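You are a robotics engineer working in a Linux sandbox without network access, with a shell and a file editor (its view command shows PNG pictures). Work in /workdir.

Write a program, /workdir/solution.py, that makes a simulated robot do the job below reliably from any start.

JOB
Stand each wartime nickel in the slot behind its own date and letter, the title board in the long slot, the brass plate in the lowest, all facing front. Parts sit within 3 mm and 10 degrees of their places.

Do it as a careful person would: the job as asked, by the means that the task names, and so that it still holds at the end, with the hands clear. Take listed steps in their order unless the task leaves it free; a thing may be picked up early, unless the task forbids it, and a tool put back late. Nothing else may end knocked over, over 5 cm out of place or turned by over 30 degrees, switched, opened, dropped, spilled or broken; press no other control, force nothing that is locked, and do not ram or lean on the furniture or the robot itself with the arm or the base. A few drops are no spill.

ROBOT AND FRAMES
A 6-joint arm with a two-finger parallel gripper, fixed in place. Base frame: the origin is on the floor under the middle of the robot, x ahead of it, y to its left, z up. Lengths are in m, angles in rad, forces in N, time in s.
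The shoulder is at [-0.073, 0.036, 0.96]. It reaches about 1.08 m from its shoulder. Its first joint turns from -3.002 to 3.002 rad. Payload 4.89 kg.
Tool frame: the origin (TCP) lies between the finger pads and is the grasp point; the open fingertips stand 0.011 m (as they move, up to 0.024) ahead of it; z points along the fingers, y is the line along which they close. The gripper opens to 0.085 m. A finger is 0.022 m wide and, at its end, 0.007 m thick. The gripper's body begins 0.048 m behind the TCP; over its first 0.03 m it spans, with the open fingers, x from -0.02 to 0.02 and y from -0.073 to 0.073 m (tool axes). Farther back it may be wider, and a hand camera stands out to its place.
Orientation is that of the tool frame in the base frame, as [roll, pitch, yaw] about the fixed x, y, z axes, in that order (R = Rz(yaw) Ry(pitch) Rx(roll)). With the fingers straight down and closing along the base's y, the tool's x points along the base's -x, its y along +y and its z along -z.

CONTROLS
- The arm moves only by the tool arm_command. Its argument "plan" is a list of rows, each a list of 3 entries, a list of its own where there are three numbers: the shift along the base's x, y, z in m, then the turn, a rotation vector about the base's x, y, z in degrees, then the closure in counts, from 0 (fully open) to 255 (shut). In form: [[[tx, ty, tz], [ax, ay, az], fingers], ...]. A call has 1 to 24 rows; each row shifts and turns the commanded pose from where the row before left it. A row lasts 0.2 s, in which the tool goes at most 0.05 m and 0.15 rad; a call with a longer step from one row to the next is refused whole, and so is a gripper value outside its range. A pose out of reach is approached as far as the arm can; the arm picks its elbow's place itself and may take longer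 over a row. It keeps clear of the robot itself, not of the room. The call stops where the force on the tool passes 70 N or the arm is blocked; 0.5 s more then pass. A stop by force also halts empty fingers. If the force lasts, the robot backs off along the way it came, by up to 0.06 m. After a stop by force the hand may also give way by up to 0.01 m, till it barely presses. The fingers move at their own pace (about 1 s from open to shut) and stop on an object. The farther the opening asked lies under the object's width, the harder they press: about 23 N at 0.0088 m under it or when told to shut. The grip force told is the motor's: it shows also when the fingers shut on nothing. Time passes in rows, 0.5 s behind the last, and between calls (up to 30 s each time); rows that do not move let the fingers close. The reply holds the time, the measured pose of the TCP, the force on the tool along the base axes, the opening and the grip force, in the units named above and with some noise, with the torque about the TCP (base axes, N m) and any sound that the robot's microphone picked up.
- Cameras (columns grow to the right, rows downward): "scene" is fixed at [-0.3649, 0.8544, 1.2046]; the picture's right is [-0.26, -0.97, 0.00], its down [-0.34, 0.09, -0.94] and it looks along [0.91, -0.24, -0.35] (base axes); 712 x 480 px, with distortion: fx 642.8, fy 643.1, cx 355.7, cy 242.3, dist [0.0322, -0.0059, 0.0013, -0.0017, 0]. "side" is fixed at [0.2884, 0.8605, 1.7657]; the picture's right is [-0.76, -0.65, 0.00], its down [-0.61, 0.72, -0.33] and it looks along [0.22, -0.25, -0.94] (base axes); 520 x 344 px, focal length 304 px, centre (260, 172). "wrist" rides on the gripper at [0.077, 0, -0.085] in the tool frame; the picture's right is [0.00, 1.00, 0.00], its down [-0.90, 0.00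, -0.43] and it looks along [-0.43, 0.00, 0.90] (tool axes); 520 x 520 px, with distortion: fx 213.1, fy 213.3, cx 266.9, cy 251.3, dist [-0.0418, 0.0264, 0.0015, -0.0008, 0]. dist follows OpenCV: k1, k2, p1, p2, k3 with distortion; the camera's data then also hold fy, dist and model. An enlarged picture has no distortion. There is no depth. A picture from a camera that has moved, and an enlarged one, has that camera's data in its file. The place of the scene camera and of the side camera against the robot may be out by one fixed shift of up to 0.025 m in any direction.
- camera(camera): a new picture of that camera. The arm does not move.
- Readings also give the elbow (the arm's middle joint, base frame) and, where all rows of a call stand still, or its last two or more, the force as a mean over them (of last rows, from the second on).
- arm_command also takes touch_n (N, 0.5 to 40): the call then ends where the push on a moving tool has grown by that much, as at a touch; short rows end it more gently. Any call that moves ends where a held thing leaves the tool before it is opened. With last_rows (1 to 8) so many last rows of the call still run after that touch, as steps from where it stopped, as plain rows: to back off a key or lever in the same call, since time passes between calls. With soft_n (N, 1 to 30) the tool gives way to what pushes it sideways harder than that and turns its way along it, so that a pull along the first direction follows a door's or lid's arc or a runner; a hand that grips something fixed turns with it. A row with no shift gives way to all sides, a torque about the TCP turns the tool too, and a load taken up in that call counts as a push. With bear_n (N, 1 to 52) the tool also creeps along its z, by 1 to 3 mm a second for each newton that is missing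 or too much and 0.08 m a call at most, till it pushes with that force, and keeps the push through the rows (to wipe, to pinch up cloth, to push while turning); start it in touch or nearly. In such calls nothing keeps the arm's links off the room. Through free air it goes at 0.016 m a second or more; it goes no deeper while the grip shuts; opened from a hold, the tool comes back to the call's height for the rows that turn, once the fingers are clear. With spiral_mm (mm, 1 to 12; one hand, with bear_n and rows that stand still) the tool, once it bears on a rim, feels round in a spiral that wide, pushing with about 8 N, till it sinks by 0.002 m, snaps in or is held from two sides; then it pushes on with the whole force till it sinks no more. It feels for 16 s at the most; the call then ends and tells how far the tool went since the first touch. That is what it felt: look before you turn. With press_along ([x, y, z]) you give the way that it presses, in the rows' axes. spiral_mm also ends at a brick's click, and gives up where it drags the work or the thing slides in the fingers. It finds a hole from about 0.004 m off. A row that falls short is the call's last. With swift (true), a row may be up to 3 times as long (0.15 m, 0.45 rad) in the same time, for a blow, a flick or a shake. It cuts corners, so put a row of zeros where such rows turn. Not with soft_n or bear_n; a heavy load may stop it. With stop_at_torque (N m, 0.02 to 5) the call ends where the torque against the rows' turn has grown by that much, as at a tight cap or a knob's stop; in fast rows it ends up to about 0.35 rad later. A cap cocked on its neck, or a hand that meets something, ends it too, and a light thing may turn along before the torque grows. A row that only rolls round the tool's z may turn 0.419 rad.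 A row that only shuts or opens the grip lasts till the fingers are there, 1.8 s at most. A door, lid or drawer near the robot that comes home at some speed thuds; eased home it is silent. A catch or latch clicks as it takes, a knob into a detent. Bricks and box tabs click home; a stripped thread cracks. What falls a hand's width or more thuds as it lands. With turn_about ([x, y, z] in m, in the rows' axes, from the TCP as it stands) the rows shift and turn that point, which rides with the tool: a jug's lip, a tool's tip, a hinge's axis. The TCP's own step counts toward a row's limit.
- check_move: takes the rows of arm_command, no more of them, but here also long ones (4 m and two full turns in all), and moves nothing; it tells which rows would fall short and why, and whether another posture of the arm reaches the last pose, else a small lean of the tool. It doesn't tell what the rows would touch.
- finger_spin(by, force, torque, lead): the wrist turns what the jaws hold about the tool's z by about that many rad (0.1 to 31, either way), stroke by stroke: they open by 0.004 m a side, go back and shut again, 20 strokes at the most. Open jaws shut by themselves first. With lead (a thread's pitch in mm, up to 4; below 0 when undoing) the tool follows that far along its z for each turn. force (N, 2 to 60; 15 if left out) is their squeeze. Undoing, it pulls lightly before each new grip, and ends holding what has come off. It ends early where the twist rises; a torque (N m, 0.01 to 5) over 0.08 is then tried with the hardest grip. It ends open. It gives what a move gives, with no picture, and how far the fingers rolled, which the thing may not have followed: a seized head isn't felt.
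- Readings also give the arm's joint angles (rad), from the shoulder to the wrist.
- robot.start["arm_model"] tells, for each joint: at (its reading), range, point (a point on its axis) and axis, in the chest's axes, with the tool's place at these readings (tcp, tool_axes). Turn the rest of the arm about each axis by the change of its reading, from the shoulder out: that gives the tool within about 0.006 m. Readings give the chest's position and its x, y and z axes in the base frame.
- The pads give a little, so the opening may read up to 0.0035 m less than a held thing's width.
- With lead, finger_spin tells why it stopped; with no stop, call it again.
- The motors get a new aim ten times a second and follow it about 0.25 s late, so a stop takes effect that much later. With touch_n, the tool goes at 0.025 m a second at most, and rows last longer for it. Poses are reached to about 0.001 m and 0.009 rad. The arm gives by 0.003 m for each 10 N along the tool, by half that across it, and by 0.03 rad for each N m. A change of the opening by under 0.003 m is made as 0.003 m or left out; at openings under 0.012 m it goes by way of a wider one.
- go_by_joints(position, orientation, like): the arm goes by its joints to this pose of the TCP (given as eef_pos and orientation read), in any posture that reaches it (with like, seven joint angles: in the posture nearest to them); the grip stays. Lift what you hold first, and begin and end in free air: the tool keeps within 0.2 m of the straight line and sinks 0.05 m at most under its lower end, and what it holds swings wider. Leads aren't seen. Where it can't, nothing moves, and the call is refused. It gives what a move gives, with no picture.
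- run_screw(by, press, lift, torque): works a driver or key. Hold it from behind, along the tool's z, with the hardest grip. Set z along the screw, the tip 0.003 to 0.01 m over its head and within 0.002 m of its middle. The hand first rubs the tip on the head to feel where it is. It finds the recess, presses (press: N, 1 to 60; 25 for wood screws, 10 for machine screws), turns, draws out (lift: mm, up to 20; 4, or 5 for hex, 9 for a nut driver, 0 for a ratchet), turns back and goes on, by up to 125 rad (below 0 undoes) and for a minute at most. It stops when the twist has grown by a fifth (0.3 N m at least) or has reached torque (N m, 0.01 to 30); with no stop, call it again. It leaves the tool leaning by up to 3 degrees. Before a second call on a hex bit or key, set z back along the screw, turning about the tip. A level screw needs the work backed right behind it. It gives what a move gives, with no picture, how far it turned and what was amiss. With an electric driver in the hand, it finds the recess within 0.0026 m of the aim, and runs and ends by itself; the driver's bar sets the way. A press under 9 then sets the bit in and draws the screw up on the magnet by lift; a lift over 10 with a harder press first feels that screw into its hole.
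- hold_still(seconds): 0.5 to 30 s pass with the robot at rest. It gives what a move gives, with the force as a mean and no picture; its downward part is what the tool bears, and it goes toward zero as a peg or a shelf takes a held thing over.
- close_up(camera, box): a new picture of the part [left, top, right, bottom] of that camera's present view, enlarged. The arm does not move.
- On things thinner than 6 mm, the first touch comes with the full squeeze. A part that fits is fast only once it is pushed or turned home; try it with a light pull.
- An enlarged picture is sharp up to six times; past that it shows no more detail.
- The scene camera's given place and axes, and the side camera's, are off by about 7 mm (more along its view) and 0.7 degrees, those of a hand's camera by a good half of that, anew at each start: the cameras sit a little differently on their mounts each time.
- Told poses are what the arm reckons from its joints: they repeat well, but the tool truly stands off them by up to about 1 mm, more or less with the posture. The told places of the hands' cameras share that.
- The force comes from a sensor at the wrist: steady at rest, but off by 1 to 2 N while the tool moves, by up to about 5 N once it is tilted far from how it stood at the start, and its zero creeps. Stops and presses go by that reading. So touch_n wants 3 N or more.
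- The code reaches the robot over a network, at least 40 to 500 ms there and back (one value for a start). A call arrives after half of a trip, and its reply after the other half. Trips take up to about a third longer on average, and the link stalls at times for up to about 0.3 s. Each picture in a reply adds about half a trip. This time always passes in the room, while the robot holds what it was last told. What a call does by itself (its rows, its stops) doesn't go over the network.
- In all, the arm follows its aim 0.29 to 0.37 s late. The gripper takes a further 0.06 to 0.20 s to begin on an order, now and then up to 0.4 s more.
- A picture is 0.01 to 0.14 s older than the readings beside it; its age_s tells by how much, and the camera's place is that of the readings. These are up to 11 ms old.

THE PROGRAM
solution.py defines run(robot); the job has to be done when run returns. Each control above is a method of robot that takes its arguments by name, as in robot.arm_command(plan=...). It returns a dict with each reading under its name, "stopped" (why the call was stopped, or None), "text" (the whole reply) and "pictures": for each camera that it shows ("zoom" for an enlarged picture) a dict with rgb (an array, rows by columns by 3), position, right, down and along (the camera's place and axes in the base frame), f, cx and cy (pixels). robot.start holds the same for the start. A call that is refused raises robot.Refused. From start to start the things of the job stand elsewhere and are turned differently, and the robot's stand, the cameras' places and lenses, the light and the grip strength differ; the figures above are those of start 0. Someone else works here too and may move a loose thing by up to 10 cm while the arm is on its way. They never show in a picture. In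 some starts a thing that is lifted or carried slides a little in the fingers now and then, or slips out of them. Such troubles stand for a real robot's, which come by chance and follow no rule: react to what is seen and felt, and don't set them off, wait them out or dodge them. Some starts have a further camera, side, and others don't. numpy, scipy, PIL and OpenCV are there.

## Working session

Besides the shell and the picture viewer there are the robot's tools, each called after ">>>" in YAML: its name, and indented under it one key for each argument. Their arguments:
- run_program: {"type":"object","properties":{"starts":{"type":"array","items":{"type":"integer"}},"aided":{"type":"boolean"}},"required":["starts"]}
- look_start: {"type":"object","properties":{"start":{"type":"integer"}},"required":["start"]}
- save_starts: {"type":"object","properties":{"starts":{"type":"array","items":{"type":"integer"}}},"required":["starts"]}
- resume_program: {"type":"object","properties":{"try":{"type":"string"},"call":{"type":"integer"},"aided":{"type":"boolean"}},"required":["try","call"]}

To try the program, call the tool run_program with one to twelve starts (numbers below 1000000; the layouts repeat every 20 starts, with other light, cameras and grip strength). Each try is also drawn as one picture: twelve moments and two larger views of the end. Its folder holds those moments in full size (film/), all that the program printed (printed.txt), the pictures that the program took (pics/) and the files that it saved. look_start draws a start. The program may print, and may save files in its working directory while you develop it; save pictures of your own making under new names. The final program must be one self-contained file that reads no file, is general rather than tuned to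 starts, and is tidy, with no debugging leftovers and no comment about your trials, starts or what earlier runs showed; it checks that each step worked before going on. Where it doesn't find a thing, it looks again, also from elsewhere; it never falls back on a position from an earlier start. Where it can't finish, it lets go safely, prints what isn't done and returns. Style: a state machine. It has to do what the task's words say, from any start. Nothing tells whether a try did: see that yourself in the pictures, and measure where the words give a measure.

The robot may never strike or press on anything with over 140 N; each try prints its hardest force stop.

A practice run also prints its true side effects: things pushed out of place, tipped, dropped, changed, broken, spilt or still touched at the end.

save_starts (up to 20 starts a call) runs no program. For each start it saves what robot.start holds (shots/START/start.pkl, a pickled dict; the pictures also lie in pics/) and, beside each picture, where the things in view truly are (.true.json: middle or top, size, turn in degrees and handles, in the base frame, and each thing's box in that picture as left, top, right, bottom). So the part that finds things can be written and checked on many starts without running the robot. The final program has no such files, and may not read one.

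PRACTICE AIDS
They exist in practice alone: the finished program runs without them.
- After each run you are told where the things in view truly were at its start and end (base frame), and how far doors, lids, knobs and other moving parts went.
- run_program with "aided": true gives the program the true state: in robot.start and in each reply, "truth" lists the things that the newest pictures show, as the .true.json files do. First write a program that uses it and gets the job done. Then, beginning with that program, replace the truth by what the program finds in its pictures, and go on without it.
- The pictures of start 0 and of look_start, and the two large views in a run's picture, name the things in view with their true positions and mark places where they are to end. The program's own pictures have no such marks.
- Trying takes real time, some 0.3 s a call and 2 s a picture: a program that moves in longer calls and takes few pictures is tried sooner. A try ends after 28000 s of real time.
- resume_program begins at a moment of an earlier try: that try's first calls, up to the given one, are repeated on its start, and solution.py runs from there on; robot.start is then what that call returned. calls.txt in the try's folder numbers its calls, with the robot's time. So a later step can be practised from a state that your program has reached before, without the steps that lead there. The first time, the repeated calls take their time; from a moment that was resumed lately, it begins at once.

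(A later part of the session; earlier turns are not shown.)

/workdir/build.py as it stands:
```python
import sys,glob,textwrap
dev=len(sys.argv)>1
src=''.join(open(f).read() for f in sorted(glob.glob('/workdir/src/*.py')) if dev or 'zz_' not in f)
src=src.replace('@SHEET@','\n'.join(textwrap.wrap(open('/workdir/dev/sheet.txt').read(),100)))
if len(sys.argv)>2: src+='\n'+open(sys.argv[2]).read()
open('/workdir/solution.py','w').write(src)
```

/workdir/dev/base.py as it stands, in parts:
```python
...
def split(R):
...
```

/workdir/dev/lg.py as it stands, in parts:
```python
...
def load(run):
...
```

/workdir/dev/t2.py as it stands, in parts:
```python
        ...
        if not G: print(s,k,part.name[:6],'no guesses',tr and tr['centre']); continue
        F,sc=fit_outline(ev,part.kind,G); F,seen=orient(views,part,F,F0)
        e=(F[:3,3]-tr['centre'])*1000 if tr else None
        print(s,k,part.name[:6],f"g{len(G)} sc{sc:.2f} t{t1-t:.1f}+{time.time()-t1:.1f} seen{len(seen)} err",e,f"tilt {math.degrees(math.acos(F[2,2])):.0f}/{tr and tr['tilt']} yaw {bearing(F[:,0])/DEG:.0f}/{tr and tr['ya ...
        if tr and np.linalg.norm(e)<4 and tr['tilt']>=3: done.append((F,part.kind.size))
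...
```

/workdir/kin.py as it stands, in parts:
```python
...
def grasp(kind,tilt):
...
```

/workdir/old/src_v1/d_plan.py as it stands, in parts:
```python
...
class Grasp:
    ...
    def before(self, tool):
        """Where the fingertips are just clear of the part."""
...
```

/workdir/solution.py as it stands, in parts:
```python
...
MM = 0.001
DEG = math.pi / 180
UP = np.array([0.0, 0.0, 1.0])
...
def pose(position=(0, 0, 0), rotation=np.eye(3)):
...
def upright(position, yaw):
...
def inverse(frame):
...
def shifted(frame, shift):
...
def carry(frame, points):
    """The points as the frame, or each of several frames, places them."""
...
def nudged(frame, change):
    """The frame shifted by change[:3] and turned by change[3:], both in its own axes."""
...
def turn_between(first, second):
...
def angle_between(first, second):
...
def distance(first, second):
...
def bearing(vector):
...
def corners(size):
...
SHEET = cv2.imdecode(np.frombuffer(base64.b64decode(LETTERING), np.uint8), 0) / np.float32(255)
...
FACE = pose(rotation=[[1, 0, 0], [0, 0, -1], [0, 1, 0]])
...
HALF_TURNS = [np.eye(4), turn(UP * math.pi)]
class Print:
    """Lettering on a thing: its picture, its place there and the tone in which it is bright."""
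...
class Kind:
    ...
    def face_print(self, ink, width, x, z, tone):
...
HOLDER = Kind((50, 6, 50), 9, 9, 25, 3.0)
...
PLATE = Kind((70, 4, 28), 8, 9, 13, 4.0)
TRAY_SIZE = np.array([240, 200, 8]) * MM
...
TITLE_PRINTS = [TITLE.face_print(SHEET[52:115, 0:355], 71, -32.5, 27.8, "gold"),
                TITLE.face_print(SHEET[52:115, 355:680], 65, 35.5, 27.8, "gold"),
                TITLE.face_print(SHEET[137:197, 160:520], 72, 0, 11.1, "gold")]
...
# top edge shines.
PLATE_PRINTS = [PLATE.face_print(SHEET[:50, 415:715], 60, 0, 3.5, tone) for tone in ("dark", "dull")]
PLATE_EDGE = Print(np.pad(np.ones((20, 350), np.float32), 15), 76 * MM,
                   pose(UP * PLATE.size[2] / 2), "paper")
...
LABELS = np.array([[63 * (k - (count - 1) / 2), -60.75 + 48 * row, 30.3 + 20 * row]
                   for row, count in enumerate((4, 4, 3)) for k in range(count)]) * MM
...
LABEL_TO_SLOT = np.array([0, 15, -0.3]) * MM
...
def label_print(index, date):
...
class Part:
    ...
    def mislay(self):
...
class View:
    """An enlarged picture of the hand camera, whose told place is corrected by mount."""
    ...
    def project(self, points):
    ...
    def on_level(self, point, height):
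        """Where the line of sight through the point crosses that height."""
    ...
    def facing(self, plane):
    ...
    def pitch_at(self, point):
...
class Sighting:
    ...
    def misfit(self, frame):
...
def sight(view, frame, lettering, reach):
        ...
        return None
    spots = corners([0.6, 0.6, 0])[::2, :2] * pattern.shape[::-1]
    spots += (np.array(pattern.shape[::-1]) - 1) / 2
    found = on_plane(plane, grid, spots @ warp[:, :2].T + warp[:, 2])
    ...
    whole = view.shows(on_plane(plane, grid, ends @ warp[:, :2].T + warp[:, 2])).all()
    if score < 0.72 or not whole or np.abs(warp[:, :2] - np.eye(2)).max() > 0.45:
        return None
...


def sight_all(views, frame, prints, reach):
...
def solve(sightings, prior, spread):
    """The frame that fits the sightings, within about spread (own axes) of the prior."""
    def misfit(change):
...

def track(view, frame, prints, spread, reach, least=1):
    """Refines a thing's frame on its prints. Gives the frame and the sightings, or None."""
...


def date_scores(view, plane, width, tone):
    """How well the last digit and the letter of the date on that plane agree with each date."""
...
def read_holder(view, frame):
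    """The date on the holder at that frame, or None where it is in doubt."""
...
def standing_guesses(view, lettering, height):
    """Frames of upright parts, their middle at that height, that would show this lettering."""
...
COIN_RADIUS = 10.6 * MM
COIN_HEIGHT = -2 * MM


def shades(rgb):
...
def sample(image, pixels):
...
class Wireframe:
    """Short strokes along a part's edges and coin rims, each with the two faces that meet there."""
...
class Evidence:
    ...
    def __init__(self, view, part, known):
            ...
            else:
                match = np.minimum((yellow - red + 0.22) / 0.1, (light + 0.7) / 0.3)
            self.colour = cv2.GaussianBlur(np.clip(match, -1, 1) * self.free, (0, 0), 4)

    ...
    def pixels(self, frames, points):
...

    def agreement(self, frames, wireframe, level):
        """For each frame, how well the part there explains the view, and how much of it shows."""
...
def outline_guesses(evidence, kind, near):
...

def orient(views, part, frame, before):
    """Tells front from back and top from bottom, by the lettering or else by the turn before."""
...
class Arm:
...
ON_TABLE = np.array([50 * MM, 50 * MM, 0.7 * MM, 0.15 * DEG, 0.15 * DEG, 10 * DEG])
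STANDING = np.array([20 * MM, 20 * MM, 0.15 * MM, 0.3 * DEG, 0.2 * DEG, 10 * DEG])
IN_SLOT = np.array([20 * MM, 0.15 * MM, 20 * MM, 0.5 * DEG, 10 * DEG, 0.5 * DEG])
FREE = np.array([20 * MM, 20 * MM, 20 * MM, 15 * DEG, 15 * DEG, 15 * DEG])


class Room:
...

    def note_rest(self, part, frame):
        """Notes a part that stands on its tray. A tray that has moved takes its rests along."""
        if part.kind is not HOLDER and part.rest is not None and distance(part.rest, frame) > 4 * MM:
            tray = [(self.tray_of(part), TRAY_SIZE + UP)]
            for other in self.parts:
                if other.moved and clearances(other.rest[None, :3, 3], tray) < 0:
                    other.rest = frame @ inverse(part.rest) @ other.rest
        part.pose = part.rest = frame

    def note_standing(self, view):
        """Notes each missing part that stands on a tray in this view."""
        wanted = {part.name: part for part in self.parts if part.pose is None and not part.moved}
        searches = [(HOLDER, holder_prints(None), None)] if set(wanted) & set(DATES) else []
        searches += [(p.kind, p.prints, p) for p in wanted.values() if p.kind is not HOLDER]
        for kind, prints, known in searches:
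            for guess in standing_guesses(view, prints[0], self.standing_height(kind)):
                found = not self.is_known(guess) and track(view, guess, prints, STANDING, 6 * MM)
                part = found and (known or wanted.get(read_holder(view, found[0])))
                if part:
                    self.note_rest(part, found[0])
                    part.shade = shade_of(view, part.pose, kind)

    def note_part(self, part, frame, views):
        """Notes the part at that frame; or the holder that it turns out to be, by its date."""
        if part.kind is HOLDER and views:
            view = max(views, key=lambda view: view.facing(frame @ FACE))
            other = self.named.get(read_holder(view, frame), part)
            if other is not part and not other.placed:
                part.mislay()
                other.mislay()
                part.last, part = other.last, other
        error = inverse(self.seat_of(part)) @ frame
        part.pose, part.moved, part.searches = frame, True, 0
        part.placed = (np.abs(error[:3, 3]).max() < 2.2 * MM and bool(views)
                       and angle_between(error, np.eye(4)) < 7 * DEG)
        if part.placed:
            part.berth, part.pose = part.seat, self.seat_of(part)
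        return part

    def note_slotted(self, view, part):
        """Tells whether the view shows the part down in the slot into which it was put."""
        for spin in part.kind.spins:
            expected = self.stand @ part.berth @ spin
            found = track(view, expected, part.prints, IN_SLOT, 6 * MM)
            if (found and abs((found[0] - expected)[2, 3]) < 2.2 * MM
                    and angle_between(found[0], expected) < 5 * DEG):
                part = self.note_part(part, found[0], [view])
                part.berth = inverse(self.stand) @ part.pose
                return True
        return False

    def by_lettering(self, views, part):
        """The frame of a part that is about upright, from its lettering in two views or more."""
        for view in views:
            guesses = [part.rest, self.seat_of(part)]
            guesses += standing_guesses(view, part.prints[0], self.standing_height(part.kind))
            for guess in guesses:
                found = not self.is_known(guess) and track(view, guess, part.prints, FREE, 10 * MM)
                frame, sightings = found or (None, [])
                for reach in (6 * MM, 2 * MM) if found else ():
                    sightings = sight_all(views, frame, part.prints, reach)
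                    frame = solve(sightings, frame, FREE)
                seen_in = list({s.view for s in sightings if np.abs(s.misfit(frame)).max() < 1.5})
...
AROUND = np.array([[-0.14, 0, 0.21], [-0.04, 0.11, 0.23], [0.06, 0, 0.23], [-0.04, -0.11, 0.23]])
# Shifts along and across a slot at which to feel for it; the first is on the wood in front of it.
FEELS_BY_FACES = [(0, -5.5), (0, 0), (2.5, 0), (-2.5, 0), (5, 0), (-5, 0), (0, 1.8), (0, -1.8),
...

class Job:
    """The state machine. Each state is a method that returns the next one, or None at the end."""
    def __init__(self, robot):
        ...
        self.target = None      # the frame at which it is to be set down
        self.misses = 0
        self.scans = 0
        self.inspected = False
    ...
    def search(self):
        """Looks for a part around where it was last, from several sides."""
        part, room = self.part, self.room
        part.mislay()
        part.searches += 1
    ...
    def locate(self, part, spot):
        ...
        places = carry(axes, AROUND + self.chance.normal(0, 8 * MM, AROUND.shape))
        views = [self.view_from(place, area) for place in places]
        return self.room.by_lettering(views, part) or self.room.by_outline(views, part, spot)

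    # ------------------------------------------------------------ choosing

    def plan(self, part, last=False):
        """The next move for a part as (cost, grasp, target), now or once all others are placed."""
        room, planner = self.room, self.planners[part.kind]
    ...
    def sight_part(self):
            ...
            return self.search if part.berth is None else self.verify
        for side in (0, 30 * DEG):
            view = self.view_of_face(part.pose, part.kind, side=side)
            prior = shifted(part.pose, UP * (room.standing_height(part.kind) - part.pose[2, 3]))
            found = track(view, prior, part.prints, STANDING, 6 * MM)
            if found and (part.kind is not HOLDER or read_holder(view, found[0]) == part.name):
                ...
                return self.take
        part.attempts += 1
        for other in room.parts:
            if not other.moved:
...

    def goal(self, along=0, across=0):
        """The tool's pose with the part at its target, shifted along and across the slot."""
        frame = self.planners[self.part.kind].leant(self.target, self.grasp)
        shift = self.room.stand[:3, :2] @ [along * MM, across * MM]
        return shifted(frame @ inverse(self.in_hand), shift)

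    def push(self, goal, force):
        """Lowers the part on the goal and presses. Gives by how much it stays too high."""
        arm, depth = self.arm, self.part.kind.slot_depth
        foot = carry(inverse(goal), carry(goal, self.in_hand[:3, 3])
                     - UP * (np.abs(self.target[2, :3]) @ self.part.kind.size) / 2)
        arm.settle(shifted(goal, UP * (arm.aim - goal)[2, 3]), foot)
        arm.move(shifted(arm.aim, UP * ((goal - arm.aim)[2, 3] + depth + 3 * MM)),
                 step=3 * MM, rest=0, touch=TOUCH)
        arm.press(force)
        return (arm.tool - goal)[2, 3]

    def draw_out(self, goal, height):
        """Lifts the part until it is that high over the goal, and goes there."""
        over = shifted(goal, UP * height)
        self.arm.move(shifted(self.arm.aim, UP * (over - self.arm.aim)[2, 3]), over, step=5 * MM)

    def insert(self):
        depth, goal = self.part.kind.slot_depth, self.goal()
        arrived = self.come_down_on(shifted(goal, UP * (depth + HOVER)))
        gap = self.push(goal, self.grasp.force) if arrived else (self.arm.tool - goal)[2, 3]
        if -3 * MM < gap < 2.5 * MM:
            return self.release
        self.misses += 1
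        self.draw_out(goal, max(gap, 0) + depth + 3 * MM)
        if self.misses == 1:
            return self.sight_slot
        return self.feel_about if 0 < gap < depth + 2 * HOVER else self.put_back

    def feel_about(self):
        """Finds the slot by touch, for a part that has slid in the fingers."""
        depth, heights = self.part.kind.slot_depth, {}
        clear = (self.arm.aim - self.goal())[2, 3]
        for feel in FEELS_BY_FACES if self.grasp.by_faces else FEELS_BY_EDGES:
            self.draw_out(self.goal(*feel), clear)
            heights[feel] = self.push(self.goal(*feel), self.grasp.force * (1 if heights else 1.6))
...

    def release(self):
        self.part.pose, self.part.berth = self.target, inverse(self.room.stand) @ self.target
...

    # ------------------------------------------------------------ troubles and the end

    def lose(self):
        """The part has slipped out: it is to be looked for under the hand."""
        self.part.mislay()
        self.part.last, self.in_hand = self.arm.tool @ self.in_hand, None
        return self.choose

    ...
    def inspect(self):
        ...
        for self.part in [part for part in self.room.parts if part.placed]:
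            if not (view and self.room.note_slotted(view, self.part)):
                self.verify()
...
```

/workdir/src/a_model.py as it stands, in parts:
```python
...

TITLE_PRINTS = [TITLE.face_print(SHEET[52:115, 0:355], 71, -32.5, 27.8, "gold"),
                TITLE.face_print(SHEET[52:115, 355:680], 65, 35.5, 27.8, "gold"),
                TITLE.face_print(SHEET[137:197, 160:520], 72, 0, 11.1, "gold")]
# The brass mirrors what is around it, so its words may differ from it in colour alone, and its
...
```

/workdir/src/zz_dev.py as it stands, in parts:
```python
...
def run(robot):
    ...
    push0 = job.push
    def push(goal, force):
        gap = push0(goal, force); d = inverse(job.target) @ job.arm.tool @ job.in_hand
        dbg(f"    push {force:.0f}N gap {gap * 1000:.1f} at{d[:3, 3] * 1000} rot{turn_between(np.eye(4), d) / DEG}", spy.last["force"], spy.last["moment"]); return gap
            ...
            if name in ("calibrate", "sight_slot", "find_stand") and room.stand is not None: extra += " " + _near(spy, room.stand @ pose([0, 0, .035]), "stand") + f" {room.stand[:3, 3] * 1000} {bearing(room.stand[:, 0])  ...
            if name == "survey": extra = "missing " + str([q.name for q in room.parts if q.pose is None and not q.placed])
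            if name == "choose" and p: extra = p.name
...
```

```bash
cd /workdir && cat > dev/ed.py <<'E'
def sub(f,a,b,c=1):
    s=open(f).read(); assert s.count(a)>=1,(f,a); open(f,'w').write(s.replace(a,b,c))
def between(f,a,b,new):
    s=open(f).read(); i=s.index(a); j=s.index(b,i) if b else len(s); open(f,'w').write(s[:i]+new+s[j:])
A,B,B2,C,D,R,J,Z=[f'/workdir/src/{n}.py' for n in 'a_model b_vision b_vision2 c_arm d_plan e_room f_job zz_dev'.split()]
E
python3 - <<'E'
import sys; sys.path.insert(0,'/workdir/dev')
from ed import *
sub(A,'''[PLATE.face_print(SHEET[:50, 415:715], 60, 0, 3.5, tone) for tone in ("dark", "dull")]
PLATE_EDGE = Print(np.pad(np.ones((20, 350), np.float32), 15), 76 * MM,''','''[PLATE.face_print(SHEET[:50, 415:715], 59.1, 0, 3.3, tone)
                for tone in ("dark", "dull")]
PLATE_EDGE = Print(np.pad(np.ones((20, 345), np.float32), 15), 75 * MM,''')
sub(B,'''    spots = corners([0.6, 0.6, 0])[::2, :2] * pattern.shape[::-1]
''','''    spots = corners([0.6, 0.6 * (lettering is not PLATE_EDGE), 0])[::2, :2] * pattern.shape[::-1]
''')
sub(B,"if score < 0.72 or","if score < 0.7 or")
between(B,'def track(','def date_scores','''def track(views, frame, prints, spread, reach, least=1):
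    """Refines a thing's frame on its prints. Gives the frame and the sightings, or None."""
    prior, sightings = frame, []
    for window in (reach, min(reach, 4 * MM), 1.5 * MM):
        sightings = sight_all(views, frame, prints, window)
        if len(sightings) < least:
            return None
        frame = solve(sightings, prior, spread)
    sightings = [s for s in sightings if np.abs(s.misfit(frame)).max() < 2.5]
    return (frame, sightings) if len(sightings) >= least else None


def reading(sightings):
    """The views in which the sightings are of lettering."""
    return [s.view for s in sightings if s.lettering is not PLATE_EDGE]


''')
import re
for f in (R,J):
    s=open(f).read(); s=s.replace('track(view,','track([view],'); open(f,'w').write(s)
between(B2,'def orient(',None,'''def orient(views, part, frame):
    """Tells front from back and top from bottom, by the lettering or else by the turn before.

    Gives the frame and the views that show the lettering.
    """
    same = [frame @ spin @ flip for spin in part.kind.spins for flip in HALF_TURNS]
    seen = [sum(s.score for s in sight_all(views, option, part.prints, 4 * MM)) for option in same]
    if max(seen) > 0:
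        frame = same[np.argmax(seen)]
    else:
        frame = min(same[:2] if part.kind is HOLDER else same,
                    key=lambda option: angle_between(option, part.last)
                    + 3 * max(view.facing(option @ FACE) for view in views))
    frame, sightings = track(views, frame, part.marks, ROUGH, 5 * MM) or (frame, [])
    return frame, reading(sightings)
''')
sub(B2,'''COIN_HEIGHT = -2 * MM
''','''COIN_HEIGHT = -2 * MM
ROUGH = np.array([1 * MM, 1 * MM, 1 * MM, 0.7 * DEG, 1 * DEG, 1 * DEG])
''')
sub(B2,'''    def agreement(self''','''    def tint(self, frame, wireframe):
        """How well the part's colour fills its face at that frame."""
        if self.colour is None:
            return 1
        return sample(self.colour, self.pixels(frame[None], wireframe.inner)).mean()

    def agreement(self''')
between(R,'    def note_rest(','    def note_standing','''    def note_rest(self, part, frame):
        """Notes a part that stands on its tray. A tray that has moved takes its rests along."""
        half = UP * part.kind.size[2] / 2
        rest = upright(carry(frame, -half) + half, bearing(frame[:, 0]))
        if part.kind is not HOLDER and part.rest is not None and distance(part.rest, rest) > 4 * MM:
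            tray = [(self.tray_of(part), TRAY_SIZE + UP)]
            for other in self.parts:
                if other.moved and clearances(other.rest[None, :3, 3], tray) < 0:
                    other.rest = rest @ inverse(part.rest) @ other.rest
        part.pose, part.rest = frame, rest

    def note_resting(self, view, part):
        """Tells whether the view shows the part in its rest, where it may lean."""
        rest = shifted(part.rest, UP * (self.standing_height(part.kind) - part.rest[2, 3]))
        for lean in (0, -8 * DEG, 8 * DEG):
            found = track([view], leaning(rest, part.kind, lean), part.prints, STANDING, 6 * MM)
            if found and (part.kind is not HOLDER or read_holder(view, found[0]) == part.name):
                self.note_rest(part, found[0])
                return True
        return False

''')
between(R,'    def note_part(',None,'''    def note_part(self, part, frame, views):
        """Notes the part at that frame; or the holder that it turns out to be, by its date.

        The views are those that show its lettering.
        """
        if part.kind is HOLDER and views:
            view = max(views, key=lambda view: view.facing(frame @ FACE))
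            other = self.named.get(read_holder(view, frame), part)
            if other is not part and not other.placed:
                part.mislay()
                other.mislay()
                part.last, part = other.last, other
        error = inverse(self.seat_of(part)) @ frame
        part.pose, part.moved, part.searches = frame, True, 0
        part.read = part.read or bool(views)
        part.placed = ((np.abs(error[:3, 3] + UP * MM) < SEATED).all()
                       and angle_between(error, np.eye(4)) < 7 * DEG
                       and (part.kind is PLATE or bool(views)))
        if part.placed:
            part.berth, part.pose = part.seat, self.seat_of(part)
        return part

    def note_slotted(self, views, part):
        """Tells whether the views show the part in the slot into which it was put."""
        fits = [track(views, self.stand @ part.berth @ spin, part.marks, IN_SLOT, 8 * MM)
                for spin in part.kind.spins]
        frame, sightings = max(filter(None, fits), key=lambda fit: len(reading(fit[1])),
                               default=(None, []))
        if not reading(sightings):
            if len(sightings) < 2:
                return False
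            if not part.read and max(view.facing(frame @ FACE) for view in views) > 0.43:
                frame = frame @ HALF_TURNS[1]
        part = self.note_part(part, frame, reading(sightings))
        part.berth = inverse(self.stand) @ part.pose
        return True

    def by_lettering(self, views, part):
        """The frame of a part that is about upright, from its lettering in two views or more."""
        for view in views:
            guesses = [part.rest, self.seat_of(part)]
            guesses += standing_guesses(view, part.prints[0], self.standing_height(part.kind))
            for guess in guesses:
                found = not self.is_known(guess) and track([view], guess, part.prints, FREE, 10 * MM)
                found = found and track(views, found[0], part.prints, FREE, 6 * MM)
                if found and len(set(reading(found[1]))) > 1 and not self.is_known(found[0]):
                    return found[0], reading(found[1])
        return None

    def by_outline(self, views, part, near):
        """The frame of a part that lies or leans anyhow, and the views that show its lettering."""
        evidence = [Evidence(view, part, self.others(part)) for view in views]
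        guesses = outline_guesses(evidence, part.kind, near)
        guesses += [[part.rest], [part.rest @ HALF_TURNS[1]], [self.seat_of(part)]]
        frame, score = fit_outline(evidence, part.kind, guesses)
        tint = max(seen.tint(frame, Wireframe(part.kind)) for seen in evidence)
        frame, read_in = orient(views, part, frame)
        if (score > 0.45 and tint > 0 or read_in) and not self.is_known(frame):
            return frame, read_in
        return None
''')
sub(R,"STANDING = np.array([20 * MM, 20 * MM, 0.15 * MM, 0.3 * DEG, 0.2 * DEG, 10 * DEG])","STANDING = np.array([20 * MM, 20 * MM, 0.25 * MM, 1 * DEG, 0.2 * DEG, 10 * DEG])")
sub(R,"IN_SLOT = np.array([20 * MM, 0.15 * MM, 20 * MM, 0.5 * DEG, 10 * DEG, 0.5 * DEG])","IN_SLOT = np.array([20 * MM, 0.3 * MM, 20 * MM, 1 * DEG, 10 * DEG, 0.5 * DEG])")
sub(R,"15 * DEG, 15 * DEG])\n","15 * DEG, 15 * DEG])\nSEATED = np.array([2.4, 2.4, 3.2]) * MM\n")
# job
between(J,'        views = [self.view_from(place, area) for place in places]','    # ------------------------------------------------------------ choosing','''        views = [self.view_from(place, area) for place in places]
        found = self.room.by_lettering(views, part) or self.room.by_outline(views, part, spot)
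        if found and not found[1] and abs(found[0][2, 1]) < 0.5:
            return orient(views + [self.view_of_face(found[0], part.kind)], part, found[0])
        return found

''')
between(J,'        for side in (0, 30 * DEG):\n            view = self.view_of_face(part.pose, part.kind, side=side)','        part.attempts += 1\n        for other','''        for side in (0, 30 * DEG):
            if room.note_resting(self.view_of_face(part.rest, part.kind, side=side), part):
                return self.take
''')
between(J,'    def goal(self','    def release(','''    def goal(self, along=0, across=0):
        """The tool's pose with the part at its target, shifted along and across the slot."""
        frame = self.planners[self.part.kind].leant(self.target, self.grasp)
        shift = np.median(self.leads, axis=0) + [along * MM, across * MM]
        return shifted(frame @ inverse(self.in_hand), self.room.stand[:3, :2] @ shift)

    def push(self, goal, force, soft=True):
        """Lowers the part on the goal and presses. Gives by how much it stays too high."""
        arm, depth = self.arm, self.part.kind.slot_depth
        foot = carry(inverse(goal), carry(goal, self.in_hand[:3, 3])
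                     - UP * (np.abs(self.target[2, :3]) @ self.part.kind.size) / 2)
        arm.settle(shifted(goal, UP * (arm.aim - goal)[2, 3]), foot)
        arm.move(shifted(arm.aim, UP * ((goal - arm.aim)[2, 3] + depth + 3 * MM)),
                 step=3 * MM, rest=0, touch=TOUCH)
        arm.press(force, soft)
        return (arm.tool - goal)[2, 3]

    def draw_out(self, goal, height):
        """Lifts the part until it is that high over the goal, and goes there."""
        over = shifted(goal, UP * height)
        risen = shifted(self.arm.aim, UP * (over - self.arm.aim)[2, 3])
        self.arm.move(risen, risen, over, step=6 * MM)

    def insert(self):
        """A part that has slid down in the fingers is in the slot although the tool stays high."""
        depth, goal = self.part.kind.slot_depth, self.goal()
        arrived = self.come_down_on(shifted(goal, UP * (depth + HOVER)))
        gap = self.push(goal, self.grasp.force) if arrived else (self.arm.tool - goal)[2, 3]
        if abs(gap) < 1.5 * MM:
            led = (self.arm.tool - goal)[:3, 3] @ self.room.stand[:3, :2]
            self.leads.append(np.median(self.leads, axis=0) + led)
        if -4 * MM < gap < (6 if self.part.kind is HOLDER else 3) * MM:
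            return self.release
        self.misses += 1
        self.draw_out(goal, max(gap, 0) + depth + 8 * MM)
        if self.misses == 1:
            return self.sight_slot
        return self.feel_about if 0 < gap < depth + 2 * HOVER else self.put_back

    def feel_about(self):
        """Sets a part straight on the wood before the slot, then finds the slot by touch."""
        depth, force = self.part.kind.slot_depth, self.grasp.force
        self.draw_out(self.goal(0, -7), (self.arm.aim - self.goal())[2, 3])
        rim = self.push(self.goal(0, -7), 1.6 * force, soft=False)
        for feel in FEELS_BY_FACES if self.grasp.by_faces else FEELS_BY_EDGES:
            self.draw_out(self.goal(*feel), rim + 8 * MM)
            if rim - self.push(self.goal(*feel), force) > 0.68 * depth:
                return self.release
        self.draw_out(self.goal(), rim + 8 * MM)
        return self.put_back

    def let_go(self):
        arm = self.arm
        arm.set_opening(self.grasp.narrow)
        arm.move(arm.tool, rest=3)
        self.in_hand = None
        arm.move(arm.aim @ pose([0, 0, -self.part.kind.overlap - 8 * MM]), step=0.012, rest=0)

''')
between(J,'# Shifts along and across a slot','class Job','''# Shifts in mm along and across a slot at which to feel for it.
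FEELS_BY_FACES = [(0, 0), (2.5, 0), (-2.5, 0), (5, 0), (-5, 0), (0, 1.8), (0, -1.8), (7.5, 0),
                  (-7.5, 0)]
FEELS_BY_EDGES = [(0, 0), (0, 2), (0, -2), (2, 0), (-2, 0), (0, 4), (0, -4), (0, 6)]


''')
sub(J,'''        self.misses = 0
        self.scans''','''        self.leads = [(0, 0)]   # how far the slots have led the tool aside, in the stand's axes
        self.misses = 0
        self.scans''')
between(J,'''        part, room = self.part, self.room
        for side in (0, 25 * DEG):''','    # ------------------------------------------------------------ troubles','''        part, room, views = self.part, self.room, []
        for side in (0, 60 * DEG, -60 * DEG):
            labels = carry(room.stand, LABELS)
            nearest = labels[np.argsort(np.linalg.norm(labels - part.pose[:3, 3], axis=1))[:4]]
            also = (nearest[:, None] + corners([0.05, 0.05, 0])).reshape(-1, 3)
            views.append(self.view_of_face(part.pose, part.kind, also, side))
            stand_seen = room.note_stand(views[-1], False)
            if room.note_slotted(views, part):
                self.fresh = part
                return self.choose
            if not stand_seen:
                self.resight_stand()
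        part.mislay()
        return self.choose

''')
sub(J,"self.room.note_slotted(view, self.part)","self.room.note_slotted([view], self.part)")
sub(J,'''        self.part.mislay()
        self.part.last, self.in_hand''','''        self.part.mislay()
        self.part.read = False
        self.part.last, self.in_hand''')
sub(Z,'''    def push(goal, force):
        gap = push0(goal, force);''','''    def push(goal, force, soft=True):
        gap = push0(goal, force, soft);''')
E
python3 build.py && cat > dev/b5.py <<'E'
# replay the searches and verifications of logged runs with the present code
import sys,time; sys.path[:0]=['/workdir','/workdir/dev']
from lg import *
import solution as S
from solution import *
np.set_printoptions(precision=1,suppress=True,linewidth=200)
def room_of(l):
    r=Room(l['table']); r.stand=l['stand']
    for p in r.parts:
        for k,v in l['parts'][p.name].items(): setattr(p,k,v)
    for p in r.parts[:11]:
        i=np.argmin(np.linalg.norm(LABELS+LABEL_TO_SLOT-p.mouth,axis=1)); r.labels[i]=label_print(i,p.name)
    return r
def near(ls,F,p):
    T=[t for l in ls for t in l['truth'] or [] if ('holder' if p.kind is HOLDER else p.name) in t['name']]
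    if not T: return ''
    t=min(T,key=lambda t:np.linalg.norm(t['centre']-F[:3,3]))
    return f"err{(F[:3,3]-t['centre'])@F[:3,:3]*1000} yaw{(bearing(F[:,0])/DEG-t['yaw']+180)%360-180:.0f} tilt{math.degrees(math.acos(min(1,F[2,2]))):.0f}/{t['tilt']}"
fo=S.fit_outline
def fo2(ev,kind,g):
    F,sc=fo(ev,kind,g); print(f"   [outline {sc:.2f} tint {np.array([e.tint(F,Wireframe(kind)) for e in ev])}]",end=' '); return F,sc
S.fit_outline=fo2
if __name__=='__main__':
  for run in sys.argv[2:]:
    L=load(run); i=0
    while i<len(L):
        l=L[i]; j=i+1
        while j<len(L) and (L[j]['state'],L[j]['part'])==(l['state'],l['part']) and L[j]['n']-L[j-1]['n']<=4 and j-i<4: j+=1
        ls=L[i:j]; i=j
        if not eval(sys.argv[1],dict(l)): continue
        r=room_of(l); p=r.named[l['part']]; V=[View(m['pic'],m['mount']) for m in ls]
        if l['state']=='verify':
            np0=r.note_part; out=[]
            def npart(p,F,v): q=np0(p,F,v); d=inverse(r.seat_of(q))@F; out.append(f"placed={q.placed} seen{len(v)} {d[:3,3]*1000} {turn_between(np.eye(4),d)/DEG} {near(ls,F,p)}"); return q
            r.note_part=npart
            for k in range(len(V)):
                r.note_stand(V[k],False)
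                if r.note_slotted(V[:k+1],p): break
            print(run[2:],l['n'],'verify',p.name,k+1,*out)
        if l['state']=='sight_part':
            ok=r.note_resting(V[0],p); print(run[2:],l['n'],'sight',p.name,ok and near(ls,p.pose,p))
        if l['state']=='search' and len(V)==4:
            spot=np.mean([v.on_level(v.eye+np.linalg.inv(v.matrix[:,:3])@[260,260,1],.785) for v in V],0)
            f=r.by_lettering(V,p) or r.by_outline(V,p,spot); print(run[2:],l['n'],'search',p.name,f and (len(f[1]),near(ls,f[0],p)))
E
export OMP_NUM_THREADS=1; python3 dev/b5.py "state=='verify' and (part in('brass plate','title board') or n<150) or state=='sight_part' and (part in('brass plate','title board','1942 S'))" 012_start0 012_start4 012_start5 012_start6 > o1.txt 2>&1 & python3 dev/b5.py "state=='search' and (n<600 or n>740)" 012_start0 012_start4 012_start5 012_start6 > o2.txt 2>&1; wait; cat o1.txt o2.txt
```

```text
2_start0 37 verify 1945 D 1 placed=True seen1 [-0.1 -0.1 -1. ] [-0.1  0.4 -0.2] err[-1.2 -0.7  0.4] yaw0 tilt0/0
2_start0 64 verify 1945 P 1 placed=True seen1 [-0.3 -0.2 -1.3] [-0.4  0.1 -0.1] err[-0.4 -0.2  0.4] yaw-1 tilt1/0
2_start0 90 verify 1945 S 1 placed=True seen1 [ 0.6 -0.2 -1.3] [-0.4  0.2 -0.1] err[-0.8 -0.3  0.3] yaw0 tilt1/0
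2_start0 108 verify 1942 P 1 placed=True seen1 [-0.3 -0.2 -1.1] [-0.2  0.2 -0.2] err[-0.7 -0.4  0.1] yaw0 tilt1/0
2_start0 110 sight 1942 S err[-1.2 -0.9  1.3] yaw-1 tilt0/0
2_start0 306 sight title board err[-1.   0.2 -0.3] yaw-1 tilt0/0
2_start0 329 verify title board 1 placed=True seen3 [ 0.4  0.2 -1.7] [-0.1  0.1 -0.1] err[-0.9 -0.8 -0.8] yaw0 tilt0/0
2_start0 331 sight brass plate err[-1.  -0.9  1.4] yaw-1 tilt0/0
2_start0 407 verify brass plate 1 placed=True seen2 [ 1.1  0.2 -0.5] [ 0.8 -0.4 -0.2] err[-1.6 -0.4  1.4] yaw-1 tilt1/0
2_start4 48 verify 1945 D 1 placed=True seen1 [-0.1  0.1 -0.5] [-0.3 -0.1  0.1] err[-0.4  0.2 -0.2] yaw0 tilt0/0
2_start4 76 verify 1945 P 1 placed=True seen1 [ 0.5  0.  -0.7] [-0.4 -0.3  0.2] err[-0.5  0.2 -0.5] yaw1 tilt1/0
2_start4 102 verify 1945 S 1 placed=True seen1 [ 0.2  0.1 -0.6] [-0.5 -0.1  0. ] err[-0.4  0.6 -0.4] yaw0 tilt1/0
2_start4 123 verify 1942 P 1 placed=True seen1 [ 0.5  0.  -0.6] [-0.3 -0.2  0.2] err[-0.7  0.6 -0.2] yaw1 tilt1/0
2_start4 125 sight 1942 S err[-0.3  1.3  0. ] yaw1 tilt0/0
2_start4 144 verify 1942 S 1 placed=True seen1 [ 0.5 -0.2 -1.1] [-0.2 -0.   0.1] err[-1.   1.3 -0.9] yaw0 tilt0/0
2_start4 406 sight title board err[-0.5  0.6 -1.6] yaw1 tilt0/0
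2_start4 429 verify title board 1 placed=True seen3 [-0.4  0.4 -1.5] [-0.2 -0.   0.1] err[-0.7  1.6 -1.8] yaw0 tilt0/0
2_start4 431 sight brass plate err[-0.   1.1  0.1] yaw0 tilt0/0
2_start4 458 verify brass plate 1 placed=True seen1 [ 0.1  0.  -0.4] [ 1.4 -1.7 -0.6] err[0.1 1.2 0. ] yaw-0 tilt2/0
2_start4 494 verify brass plate 2 placed=True seen1 [-0.1 -0.1 -0.6] [-0.7  0.3  0.1] err[-0.1  0.8 -0.7] yaw0 tilt1/0
2_start4 529 verify brass plate 1 placed=True seen1 [ 0.4  0.2 -0.2] [ 2.9 -1.  -0.6] err[ 0.2  1.4 -0. ] yaw-0 tilt3/0
2_start4 586 verify brass plate 1 placed=True seen2 [ 0.5  0.1 -0.3] [ 1.3 -1.3 -0.3] err[ 0.3  1.3 -0.3] yaw-1 tilt2/0
2_start5 118 verify 1945 D 1 placed=True seen1 [ 0.4 -0.1 -0.8] [-0.1  0.1 -0. ] err[-0.6 -0.5 -0.6] yaw1 tilt0/0
2_start5 226 sight 1942 S err[ 0.1 -0.4 -0. ] yaw1 tilt7/7
2_start5 247 sight 1942 S err[ 0.4 -1.4  0.3] yaw1 tilt7/7
2_start5 653 sight title board err[-0.1 -0.3 -1.4] yaw1 tilt0/0
2_start5 703 verify title board 1 placed=True seen3 [ 0.2  0.3 -1.5] [-0.1 -0.   0.1] err[-0.4 -0.9 -2. ] yaw0 tilt0/0
2_start5 705 sight brass plate False
2_start5 711 sight brass plate err[ 0.5 -0.2  0.3] yaw1 tilt9/9
2_start5 726 sight brass plate err[ 0.5 -0.2  0.5] yaw1 tilt9/9
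2_start5 849 verify brass plate 2 placed=True seen0 [-0.3 -0.2 -0.4] [ 0.6 -0.2 -0.1] err[ 0.5 -1.   0.2] yaw1 tilt1/0
2_start5 906 verify brass plate 2 placed=True seen0 [-0.7 -0.2 -0.2] [ 0.7 -0.1  0.1] err[ 0.4 -1.2  0.4] yaw0 tilt1/0
2_start5 947 verify brass plate 2 placed=True seen0 [-0.4 -0.1  0.1] [ 0.3 -0.3  0.1] err[ 0.5 -0.9  0.4] yaw0 tilt0/0
2_start5 1002 verify brass plate 2 placed=True seen0 [-0.4 -0.1  0. ] [ 0.4 -0.2 -0.2] err[ 0.8 -0.9  0.5] yaw1 tilt0/0
2_start6 52 verify 1945 D 1 placed=True seen1 [ 0.4  0.1 -0.4] [-0.3  0.   0. ] err[ 1.9 -2.2  0.4] yaw0 tilt0/1
2_start6 76 verify 1945 P 1 placed=True seen1 [ 0.2 -0.1 -1.1] [-0.4  0.3 -0.2] err[ 2.2 -1.1 -1. ] yaw-0 tilt1/1
2_start6 108 verify 1945 S 1 placed=True seen1 [ 0.1 -0.2 -1.1] [-0.4  0.1  0. ] err[ 2.2 -1.5 -1. ] yaw0 tilt1/1
2_start6 142 verify 1942 P 1 placed=True seen1 [-0.3 -0.4 -1.3] [0.  0.2 0.1] err[ 1.5 -1.4 -0.9] yaw0 tilt0/1
2_start6 144 sight 1942 S err[-0.9 -1.9  1.1] yaw-0 tilt0/0
2_start6 341 sight title board err[-1.9 -0.1 -1.5] yaw0 tilt0/0
2_start6 391 verify title board 1 placed=False seen3 [0.9 0.1 7.3] [-0.1 -6.6  0. ] err[ 1.6 -1.  -2.6] yaw0 tilt6/6
2_start6 452 verify title board 1 placed=True seen3 [-0.5  0.3 -1.6] [-0.3 -0.  -0.2] err[ 2.  -0.5 -2.4] yaw-0 tilt0/1
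2_start6 454 sight brass plate err[-0.8 -2.6  0.8] yaw-0 tilt0/0
2_start6 480 verify brass plate 2 placed=True seen0 [ 0.4 -0.2 -0.3] [ 0.6  1.2 -0.2] err[ 2.6 -1.4  0.3] yaw-0 tilt2/1
2_start6 516 verify brass plate 2 placed=True seen0 [-0.3  0.1 -1. ] [-0.3  1.7  0.5] err[ 2.  -1.1 -0.4] yaw1 tilt2/1
2_start0 123 search 1942 S (2, 'err[-1.3 -1.6  2.1] yaw-0 tilt1/0')
   [outline 0.73 tint [ 0.5  0.  -0.7  0.3]] 2_start0 347 search brass plate (0, 'err[ 0.1  2.  -3.2] yaw-1 tilt4/0')
2_start4 297 search 1943 S (2, 'err[0.2 0.  0.2] yaw0 tilt12/11')
   [outline 0.71 tint [-0.8  0.  -0.9  0.1]] 2_start4 462 search brass plate (0, 'err[-0.2  0.7 -0.6] yaw1 tilt2/0')
   [outline 0.69 tint [-0.8 -0.1 -0.7  0.1]] 2_start4 498 search brass plate (0, 'err[ 0.3  0.6 -0.4] yaw0 tilt1/0')
   [outline 0.72 tint [-0.2  0.1 -0.9  0.1]] 2_start4 533 search brass plate (0, 'err[ 0.1  0.8 -1.1] yaw0 tilt2/0')
   [outline 0.89 tint [0.8 0.8 0.1 0.5]] 2_start4 557 search brass plate (3, 'err[-0.2  0.9  1.3] yaw-0 tilt34/39')
   [outline 0.57 tint [1 1 1 1]] 2_start5 185 search 1945 S (0, 'err[ 2.5 -0.3 -2.4] yaw2 tilt86/90')
   [outline 0.57 tint [1 1 1 1]] 2_start5 193 search 1945 S (0, 'err[ 1.1 -0.2 -1.5] yaw0 tilt88/90')
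   [outline 0.62 tint [1 1 1 1]] 2_start5 273 search 1945 S (0, 'err[ 1.5 -0.1 -1.5] yaw0 tilt89/90')
   [outline 0.57 tint [1 1 1 1]] 2_start5 466 search 1944 P (1, 'err[-0.  -0.5  0.5] yaw1 tilt12/11')
   [outline 0.65 tint [1 1 1 1]] 2_start5 527 search 1945 S (0, 'err[ 0.5 -0.6 -1.4] yaw0 tilt88/90')
   [outline 0.59 tint [ 0.1 -0.2  0.4  0.2]] 2_start5 751 search brass plate (0, 'err[-0.3 -0.7  1.8] yaw1 tilt7/9')
   [outline 0.69 tint [-0.9  0.  -0.3 -0.2]] 2_start5 771 search brass plate (0, 'err[-0.  -1.1  0. ] yaw0 tilt7/7')
   [outline 0.69 tint [-0.8 -0.3 -0.4  0. ]] 2_start5 795 search brass plate (0, 'err[ 0.9 -1.1 -0.3] yaw1 tilt7/7')
   [outline 0.61 tint [-0.8 -0.1 -0.8 -0.9]] 2_start5 855 search brass plate None
   [outline 0.67 tint [-0.8 -0.2 -0.3 -0. ]] 2_start5 871 search brass plate None
   [outline 0.71 tint [-0.9 -0.3 -0.4  0. ]] 2_start5 912 search brass plate (0, 'err[ 0.5 -0.6 -0.7] yaw0 tilt2/0')
   [outline 0.69 tint [-0.9 -0.3 -0.3  0.2]] 2_start5 953 search brass plate (0, 'err[ 0.3 -0.6  0. ] yaw0 tilt2/0')
   [outline 0.70 tint [-0.9 -0.3 -0.3  0.1]] 2_start5 964 search brass plate (0, 'err[ 0.6 -0.8 -0.3] yaw0 tilt1/0')
   [outline 0.70 tint [-0.9 -0.3 -0.4  0.1]] 2_start5 1008 search brass plate (0, 'err[ 0.4 -0.5 -0.5] yaw1 tilt2/0')
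   [outline 0.70 tint [-0.9 -0.3 -0.4  0.2]] 2_start5 1017 search brass plate (0, 'err[ 0.6 -0.8  0.2] yaw1 tilt2/0')
   [outline 0.51 tint [-1. -1. -1. -1.]] 2_start5 1037 search brass plate None
   [outline 0.52 tint [-1. -1. -1. -1.]] 2_start5 1047 search brass plate None
   [outline 0.52 tint [-0.9 -1.  -1.  -1. ]] 2_start5 1056 search brass plate None
   [outline 0.44 tint [-0.6 -0.7 -0.6  0.3]] 2_start6 395 search title board (1, 'err[ 1.2 -1.1 -2. ] yaw0 tilt7/6')
   [outline 0.72 tint [-0.8 -0.4 -0.2 -0.3]] 2_start6 484 search brass plate None
   [outline 0.70 tint [-0.8 -0.4 -0.3 -0.4]] 2_start6 520 search brass plate None
   [outline 0.53 tint [-1. -1. -1. -1.]] 2_start6 528 search brass plate None
   [outline 0.53 tint [-1. -1. -1. -1.]] 2_start6 549 search brass plate None
   [outline 0.55 tint [-1. -1. -1. -1.]] 2_start6 567 search brass plate None
   [outline 0.55 tint [-1. -1. -1. -1.]] 2_start6 593 search brass plate None
```

```bash
cd /workdir && python3 - <<'E'
import sys; sys.path.insert(0,'/workdir/dev')
from ed import *
sub(B2,'''                match = np.minimum((yellow - red + 0.22) / 0.1, (light + 0.7) / 0.3)''','''                match = np.minimum((yellow - red + 0.22) / 0.1,
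                                   (light + 0.7 + 1.5 * np.maximum(yellow, 0)) / 0.3)''')
sub(R,"tint > 0 or","tint > -0.5 or")
sub('/workdir/dev/t2.py',"F,seen=orient(views,part,F,F0)","part.last=F0; part.marks=part.prints+[PLATE_EDGE]*(part.kind is PLATE); tint=max(e.tint(F,Wireframe(part.kind)) for e in ev); F,seen=orient(views,part,F)")
sub('/workdir/dev/t2.py',"sc{sc:.2f} t{","sc{sc:.2f} tint{tint:.1f} t{")
E
python3 build.py; cat > dev/b6.py <<'E'
import sys; sys.path[:0]=['/workdir','/workdir/dev']
from lg import *
from solution import *
np.set_printoptions(precision=2,suppress=True,linewidth=200)
for run in ('012_start0','012_start4','012_start5','012_start6'):
    L=load(run); S=[]
    for l in L:
        p=l['parts']['title board']
        if p['pose'] is None or p['moved']: continue
        v=View(l['pic'],L[-1]['mount'])
        if v.pitch_at(p['pose'][:3,3])<.0011: S+=sight_all([v],p['pose'],TITLE_PRINTS,6*MM); F=p['pose']
    F[2,3]=.8105
    def res(x):
        G=nudged(F,np.r_[x[:2]*MM,0,0,0,x[2]*DEG]); r=[]
        for s in S:
            k=TITLE_PRINTS.index(s.lettering); P=s.points*[1+x[3]/100,1,1]+[0,0,x[4+(k==2)]*MM]
            r.append((s.view.project(carry(G,P))-s.pixels).ravel()/.3)
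        return np.concatenate(r)
    o=least_squares(res,np.zeros(6),loss='soft_l1'); print(run,len(S),o.x,np.abs(o.fun).mean().round(2))
E
export OMP_NUM_THREADS=1; (python3 dev/b6.py; python3 dev/b5.py "state=='search' and part=='brass plate' and (n<560 or n>740)" 012_start0 012_start5 012_start6) > o2.txt 2>&1 &  python3 dev/t2.py "(2,8,9,11,12,16)" m.png > o1.txt 2>&1; wait; cat o2.txt o1.txt
```

```text
012_start0 3 [-0.26  0.02  0.26 -1.05  1.08  1.2 ] 0.17
012_start4 3 [ 0.3   2.95 -0.36 -0.23 -2.15 -2.14] 0.24
012_start5 18 [ 0.21  0.41 -0.29 -0.54 -1.41 -1.52] 2.94
012_start6 3 [-0.83 -2.1   0.57 -1.37  0.46  0.59] 0.19
   [outline 0.73 tint [ 0.5  0.  -0.7  0.3]] 2_start0 347 search brass plate (0, 'err[ 0.1  2.  -3.3] yaw-1 tilt4/0')
   [outline 0.63 tint [-0.1 -0.4  0.7  0.1]] 2_start5 751 search brass plate (0, 'err[-0.4 -1.9  1.8] yaw1 tilt2/9')
   [outline 0.74 tint [ 0.3  0.5 -0.  -0.2]] 2_start5 771 search brass plate (0, 'err[-0.  -1.1  0. ] yaw0 tilt7/7')
   [outline 0.74 tint [ 0.3  0.1 -0.1  0.1]] 2_start5 795 search brass plate (0, 'err[ 0.9 -1.1 -0.3] yaw1 tilt7/7')
   [outline 0.75 tint [ 0.1  0.2 -0.2  0.1]] 2_start5 855 search brass plate (0, 'err[ 0.3 -0.5 -0.7] yaw1 tilt1/0')
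   [outline 0.72 tint [ 0.2  0.5 -0.3  0.1]] 2_start5 871 search brass plate (0, 'err[ 0.6 -1.  -0.6] yaw1 tilt7/7')
   [outline 0.76 tint [ 0.2  0.2 -0.2  0.1]] 2_start5 912 search brass plate (0, 'err[ 0.5 -0.6 -0.7] yaw0 tilt2/0')
   [outline 0.73 tint [ 0.   0.1 -0.1  0.3]] 2_start5 953 search brass plate (0, 'err[ 0.3 -0.7  0. ] yaw0 tilt2/0')
   [outline 0.74 tint [ 0.2  0.1 -0.1  0.1]] 2_start5 964 search brass plate (0, 'err[ 0.6 -0.8 -0.3] yaw0 tilt1/0')
   [outline 0.75 tint [ 0.2  0.3 -0.2  0.1]] 2_start5 1008 search brass plate (0, 'err[ 0.4 -0.5 -0.5] yaw1 tilt2/0')
   [outline 0.75 tint [ 0.2  0.1 -0.1  0.3]] 2_start5 1017 search brass plate (0, 'err[ 0.7 -0.9  0.2] yaw1 tilt2/0')
   [outline 0.51 tint [-1. -1. -1. -1.]] 2_start5 1037 search brass plate None
   [outline 0.52 tint [-1. -1. -1. -1.]] 2_start5 1047 search brass plate None
   [outline 0.52 tint [-0.9 -1.  -1.  -1. ]] 2_start5 1056 search brass plate None
   [outline 0.75 tint [-0.3 -0.4 -0.1  0.6]] 2_start6 484 search brass plate (0, 'err[ 2.3 -2.1  0.2] yaw-0 tilt3/1')
   [outline 0.74 tint [-0.5 -0.3 -0.2  0.6]] 2_start6 520 search brass plate (0, 'err[ 2.2 -2.   0.2] yaw0 tilt3/1')
   [outline 0.53 tint [-1. -1. -1. -1.]] 2_start6 528 search brass plate None
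   [outline 0.53 tint [-1. -1. -1. -1.]] 2_start6 549 search brass plate None
2 0 wartim g10 sc0.65 tint1.0 t0.3+0.4 seen2 err [-0.7  0.4 -0.2] tilt 180/180 yaw 144/143.0 up 0.0
2 1 wartim g10 sc0.64 tint1.0 t0.3+0.4 seen2 err [-0.7 -0.   0.2] tilt 1/0 yaw -37/-37.0 up 0.0
2 2 wartim no guesses [0.413, 0.808, 0.802]
2 3 wartim g18 sc0.73 tint1.0 t0.3+0.4 seen0 err [ 0.3  0.6 -1.2] tilt 70/73 yaw -37/-37.0 up -0.9
2 4 wartim no guesses [-0.897, 0.419, 0.003]
2 5 title  g324 sc0.43 tint0.7 t0.4+0.6 seen0 err [-26.3  73.6 -60.9] tilt 81/0 yaw -131/-37.0 up -1.0
2 6 brass  g324 sc0.77 tint0.5 t0.4+0.7 seen3 err [ 0.4  0.7 -1.8] tilt 1/0 yaw -47/-47.0 up 0.0
8 0 wartim g14 sc0.61 tint1.0 t0.3+0.5 seen2 err [ 0.8 -0.6 -0.5] tilt 180/180 yaw 130/130.0 up 0.0
8 1 wartim g10 sc0.63 tint1.0 t0.4+0.4 seen2 err [0.8 0.1 0.3] tilt 1/0 yaw -48/-48.0 up 0.0
8 2 wartim g2 sc0.65 tint1.0 t0.3+0.3 seen2 err [ 0.2 -1.1  0.3] tilt 1/0 yaw -56/-56.0 up 0.0
8 3 wartim g28 sc0.72 tint1.0 t0.3+0.4 seen0 err [ 1.4  0.2 -0.7] tilt 81/83 yaw -47/-47.0 up -1.0
8 4 wartim g24 sc0.66 tint1.0 t0.3+0.5 seen1 err [ 0.1 -0.6 -0.5] tilt 101/102 yaw 131/131.0 up 1.0
8 5 title  g324 sc0.71 tint0.9 t0.4+0.7 seen6 err [ 1.1 -0.4 -1.2] tilt 0/0 yaw -47/-46.0 up 0.0
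8 6 brass  g324 sc0.96 tint0.9 t0.4+0.7 seen5 err [ 0.8 -0.1  1.3] tilt 71/74 yaw 144/144.0 up 0.9
9 0 wartim no guesses [0.734, 0.211, 0.793]
9 1 wartim g16 sc0.65 tint1.0 t0.4+0.5 seen4 err [-0.5  1.2  0.9] tilt 77/79 yaw -57/-57.0 up 1.0
9 2 wartim g6 sc0.69 tint1.0 t0.3+0.4 seen2 err [-2.2  0.5  1.6] tilt 1/0 yaw -55/-55.0 up 0.0
9 3 wartim g24 sc0.74 tint1.0 t0.3+0.4 seen0 err [-0.1  1.3 -0.1] tilt 97/99 yaw -66/-66.0 up -1.0
9 4 title  g324 sc0.88 tint1.0 t0.4+0.6 seen0 err [-0.4  2.  -0.1] tilt 45/46 yaw -67/-67.0 up -0.7
9 5 brass  g324 sc0.80 tint0.6 t0.4+0.6 seen0 err [-0.6  1.9 -0.2] tilt 1/0 yaw -55/-56.0 up -0.0
11 0 wartim g11 sc0.64 tint1.0 t0.4+0.4 seen1 err [ 1.  -0.2  0.3] tilt 72/72 yaw -46/-47.0 up -0.0
11 1 wartim g12 sc0.68 tint1.0 t0.3+0.4 seen0 err [ 0.9  1.1 -0.2] tilt 27/28 yaw -47/-47.0 up -0.5
11 2 wartim g2 sc0.67 tint1.0 t0.3+0.3 seen2 err [ 0.3 -0.7  0.5] tilt 1/0 yaw -45/-45.0 up 0.0
11 3 wartim g26 sc0.65 tint1.0 t0.3+0.4 seen0 err [ 1.1  1.1 -0.4] tilt 104/106 yaw -44/-45.0 up -1.0
11 4 wartim g26 sc0.73 tint1.0 t0.3+0.4 seen0 err [ 1.   0.4 -0.1] tilt 79/79 yaw 147/147.0 up -1.0
11 5 title  g324 sc0.60 tint0.7 t0.4+0.7 seen3 err [ 1.3  1.  -1.5] tilt 0/0 yaw -47/-47.0 up -0.0
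11 6 brass  g324 sc0.92 tint0.9 t0.5+0.8 seen6 err [1.4 0.7 1.4] tilt 75/76 yaw -61/-61.0 up 1.0
12 0 wartim no guesses [0.717, 0.403, 0.793]
12 1 wartim g16 sc0.65 tint1.0 t0.4+0.6 seen2 err [-0.8 -0.8 -0.4] tilt 1/0 yaw -37/-37.0 up 0.0
12 2 wartim g16 sc0.69 tint1.0 t0.4+0.4 seen0 err [ 0.6  0.4 -2.2] tilt 99/103 yaw -44/-44.0 up -1.0
12 3 wartim g20 sc0.70 tint1.0 t0.3+0.4 seen0 err [-0.3 -0.2 -1.8] tilt 98/101 yaw -48/-49.0 up -1.0
12 4 title  g324 sc0.41 tint0.7 t0.4+0.6 seen0 err [  3.3  57.1 -68.8] tilt 75/8 yaw -37/-37.0 up -0.9
12 5 brass  g324 sc0.78 tint0.6 t0.4+0.6 seen4 err [-0.4 -0.7 -1.1] tilt 2/0 yaw -51/-51.0 up 0.0
16 0 wartim g16 sc0.61 tint1.0 t0.3+0.5 seen2 err [-0.4 -0.6  0.3] tilt 92/94 yaw -118/-119.0 up 1.0
16 1 wartim g20 sc0.63 tint1.0 t0.4+0.4 seen0 err [ 0.6 -0.   0.1] tilt 76/78 yaw -49/-49.0 up -1.0
16 2 wartim g16 sc0.63 tint1.0 t0.3+0.4 seen0 err [ 0.7  0.5 -0.4] tilt 102/101 yaw -51/-53.0 up -1.0
16 3 wartim g16 sc0.47 tint1.0 t0.4+0.4 seen0 err [ 0.4 -1.1 -0.1] tilt 83/83 yaw -58/-59.0 up -1.0
16 4 wartim g18 sc0.68 tint1.0 t0.3+0.4 seen0 err [ 0.1 -0.7 -0.3] tilt 96/101 yaw -59/-60.0 up -1.0
16 5 title  g324 sc0.88 tint0.8 t0.5+0.8 seen6 err [-1.9 -1.   1.2] tilt 116/116 yaw -47/-47.0 up 0.9
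16 6 brass  g324 sc0.94 tint0.9 t0.4+0.6 seen6 err [0.1 0.4 0.3] tilt 113/112 yaw -60/-60.0 up 0.9
```

```bash
cd /workdir && python3 - <<'E'
import sys; sys.path.insert(0,'/workdir/dev')
from ed import *
sub(A,'71, -32.5, 27.8','70.5, -32.3, 27.7'); sub(A,'65, 35.5, 27.8','64.5, 35.3, 27.7'); sub(A,'72, 0, 11.1','71.5, 0, 11.1')
sub(Z,'''            if name == "survey":''','''            if name == "inspect": extra = f"leads {np.median(job.leads, axis=0) * 1000}"
            if name == "survey":''')
E
python3 build.py dev
```

```text
(no output)
```

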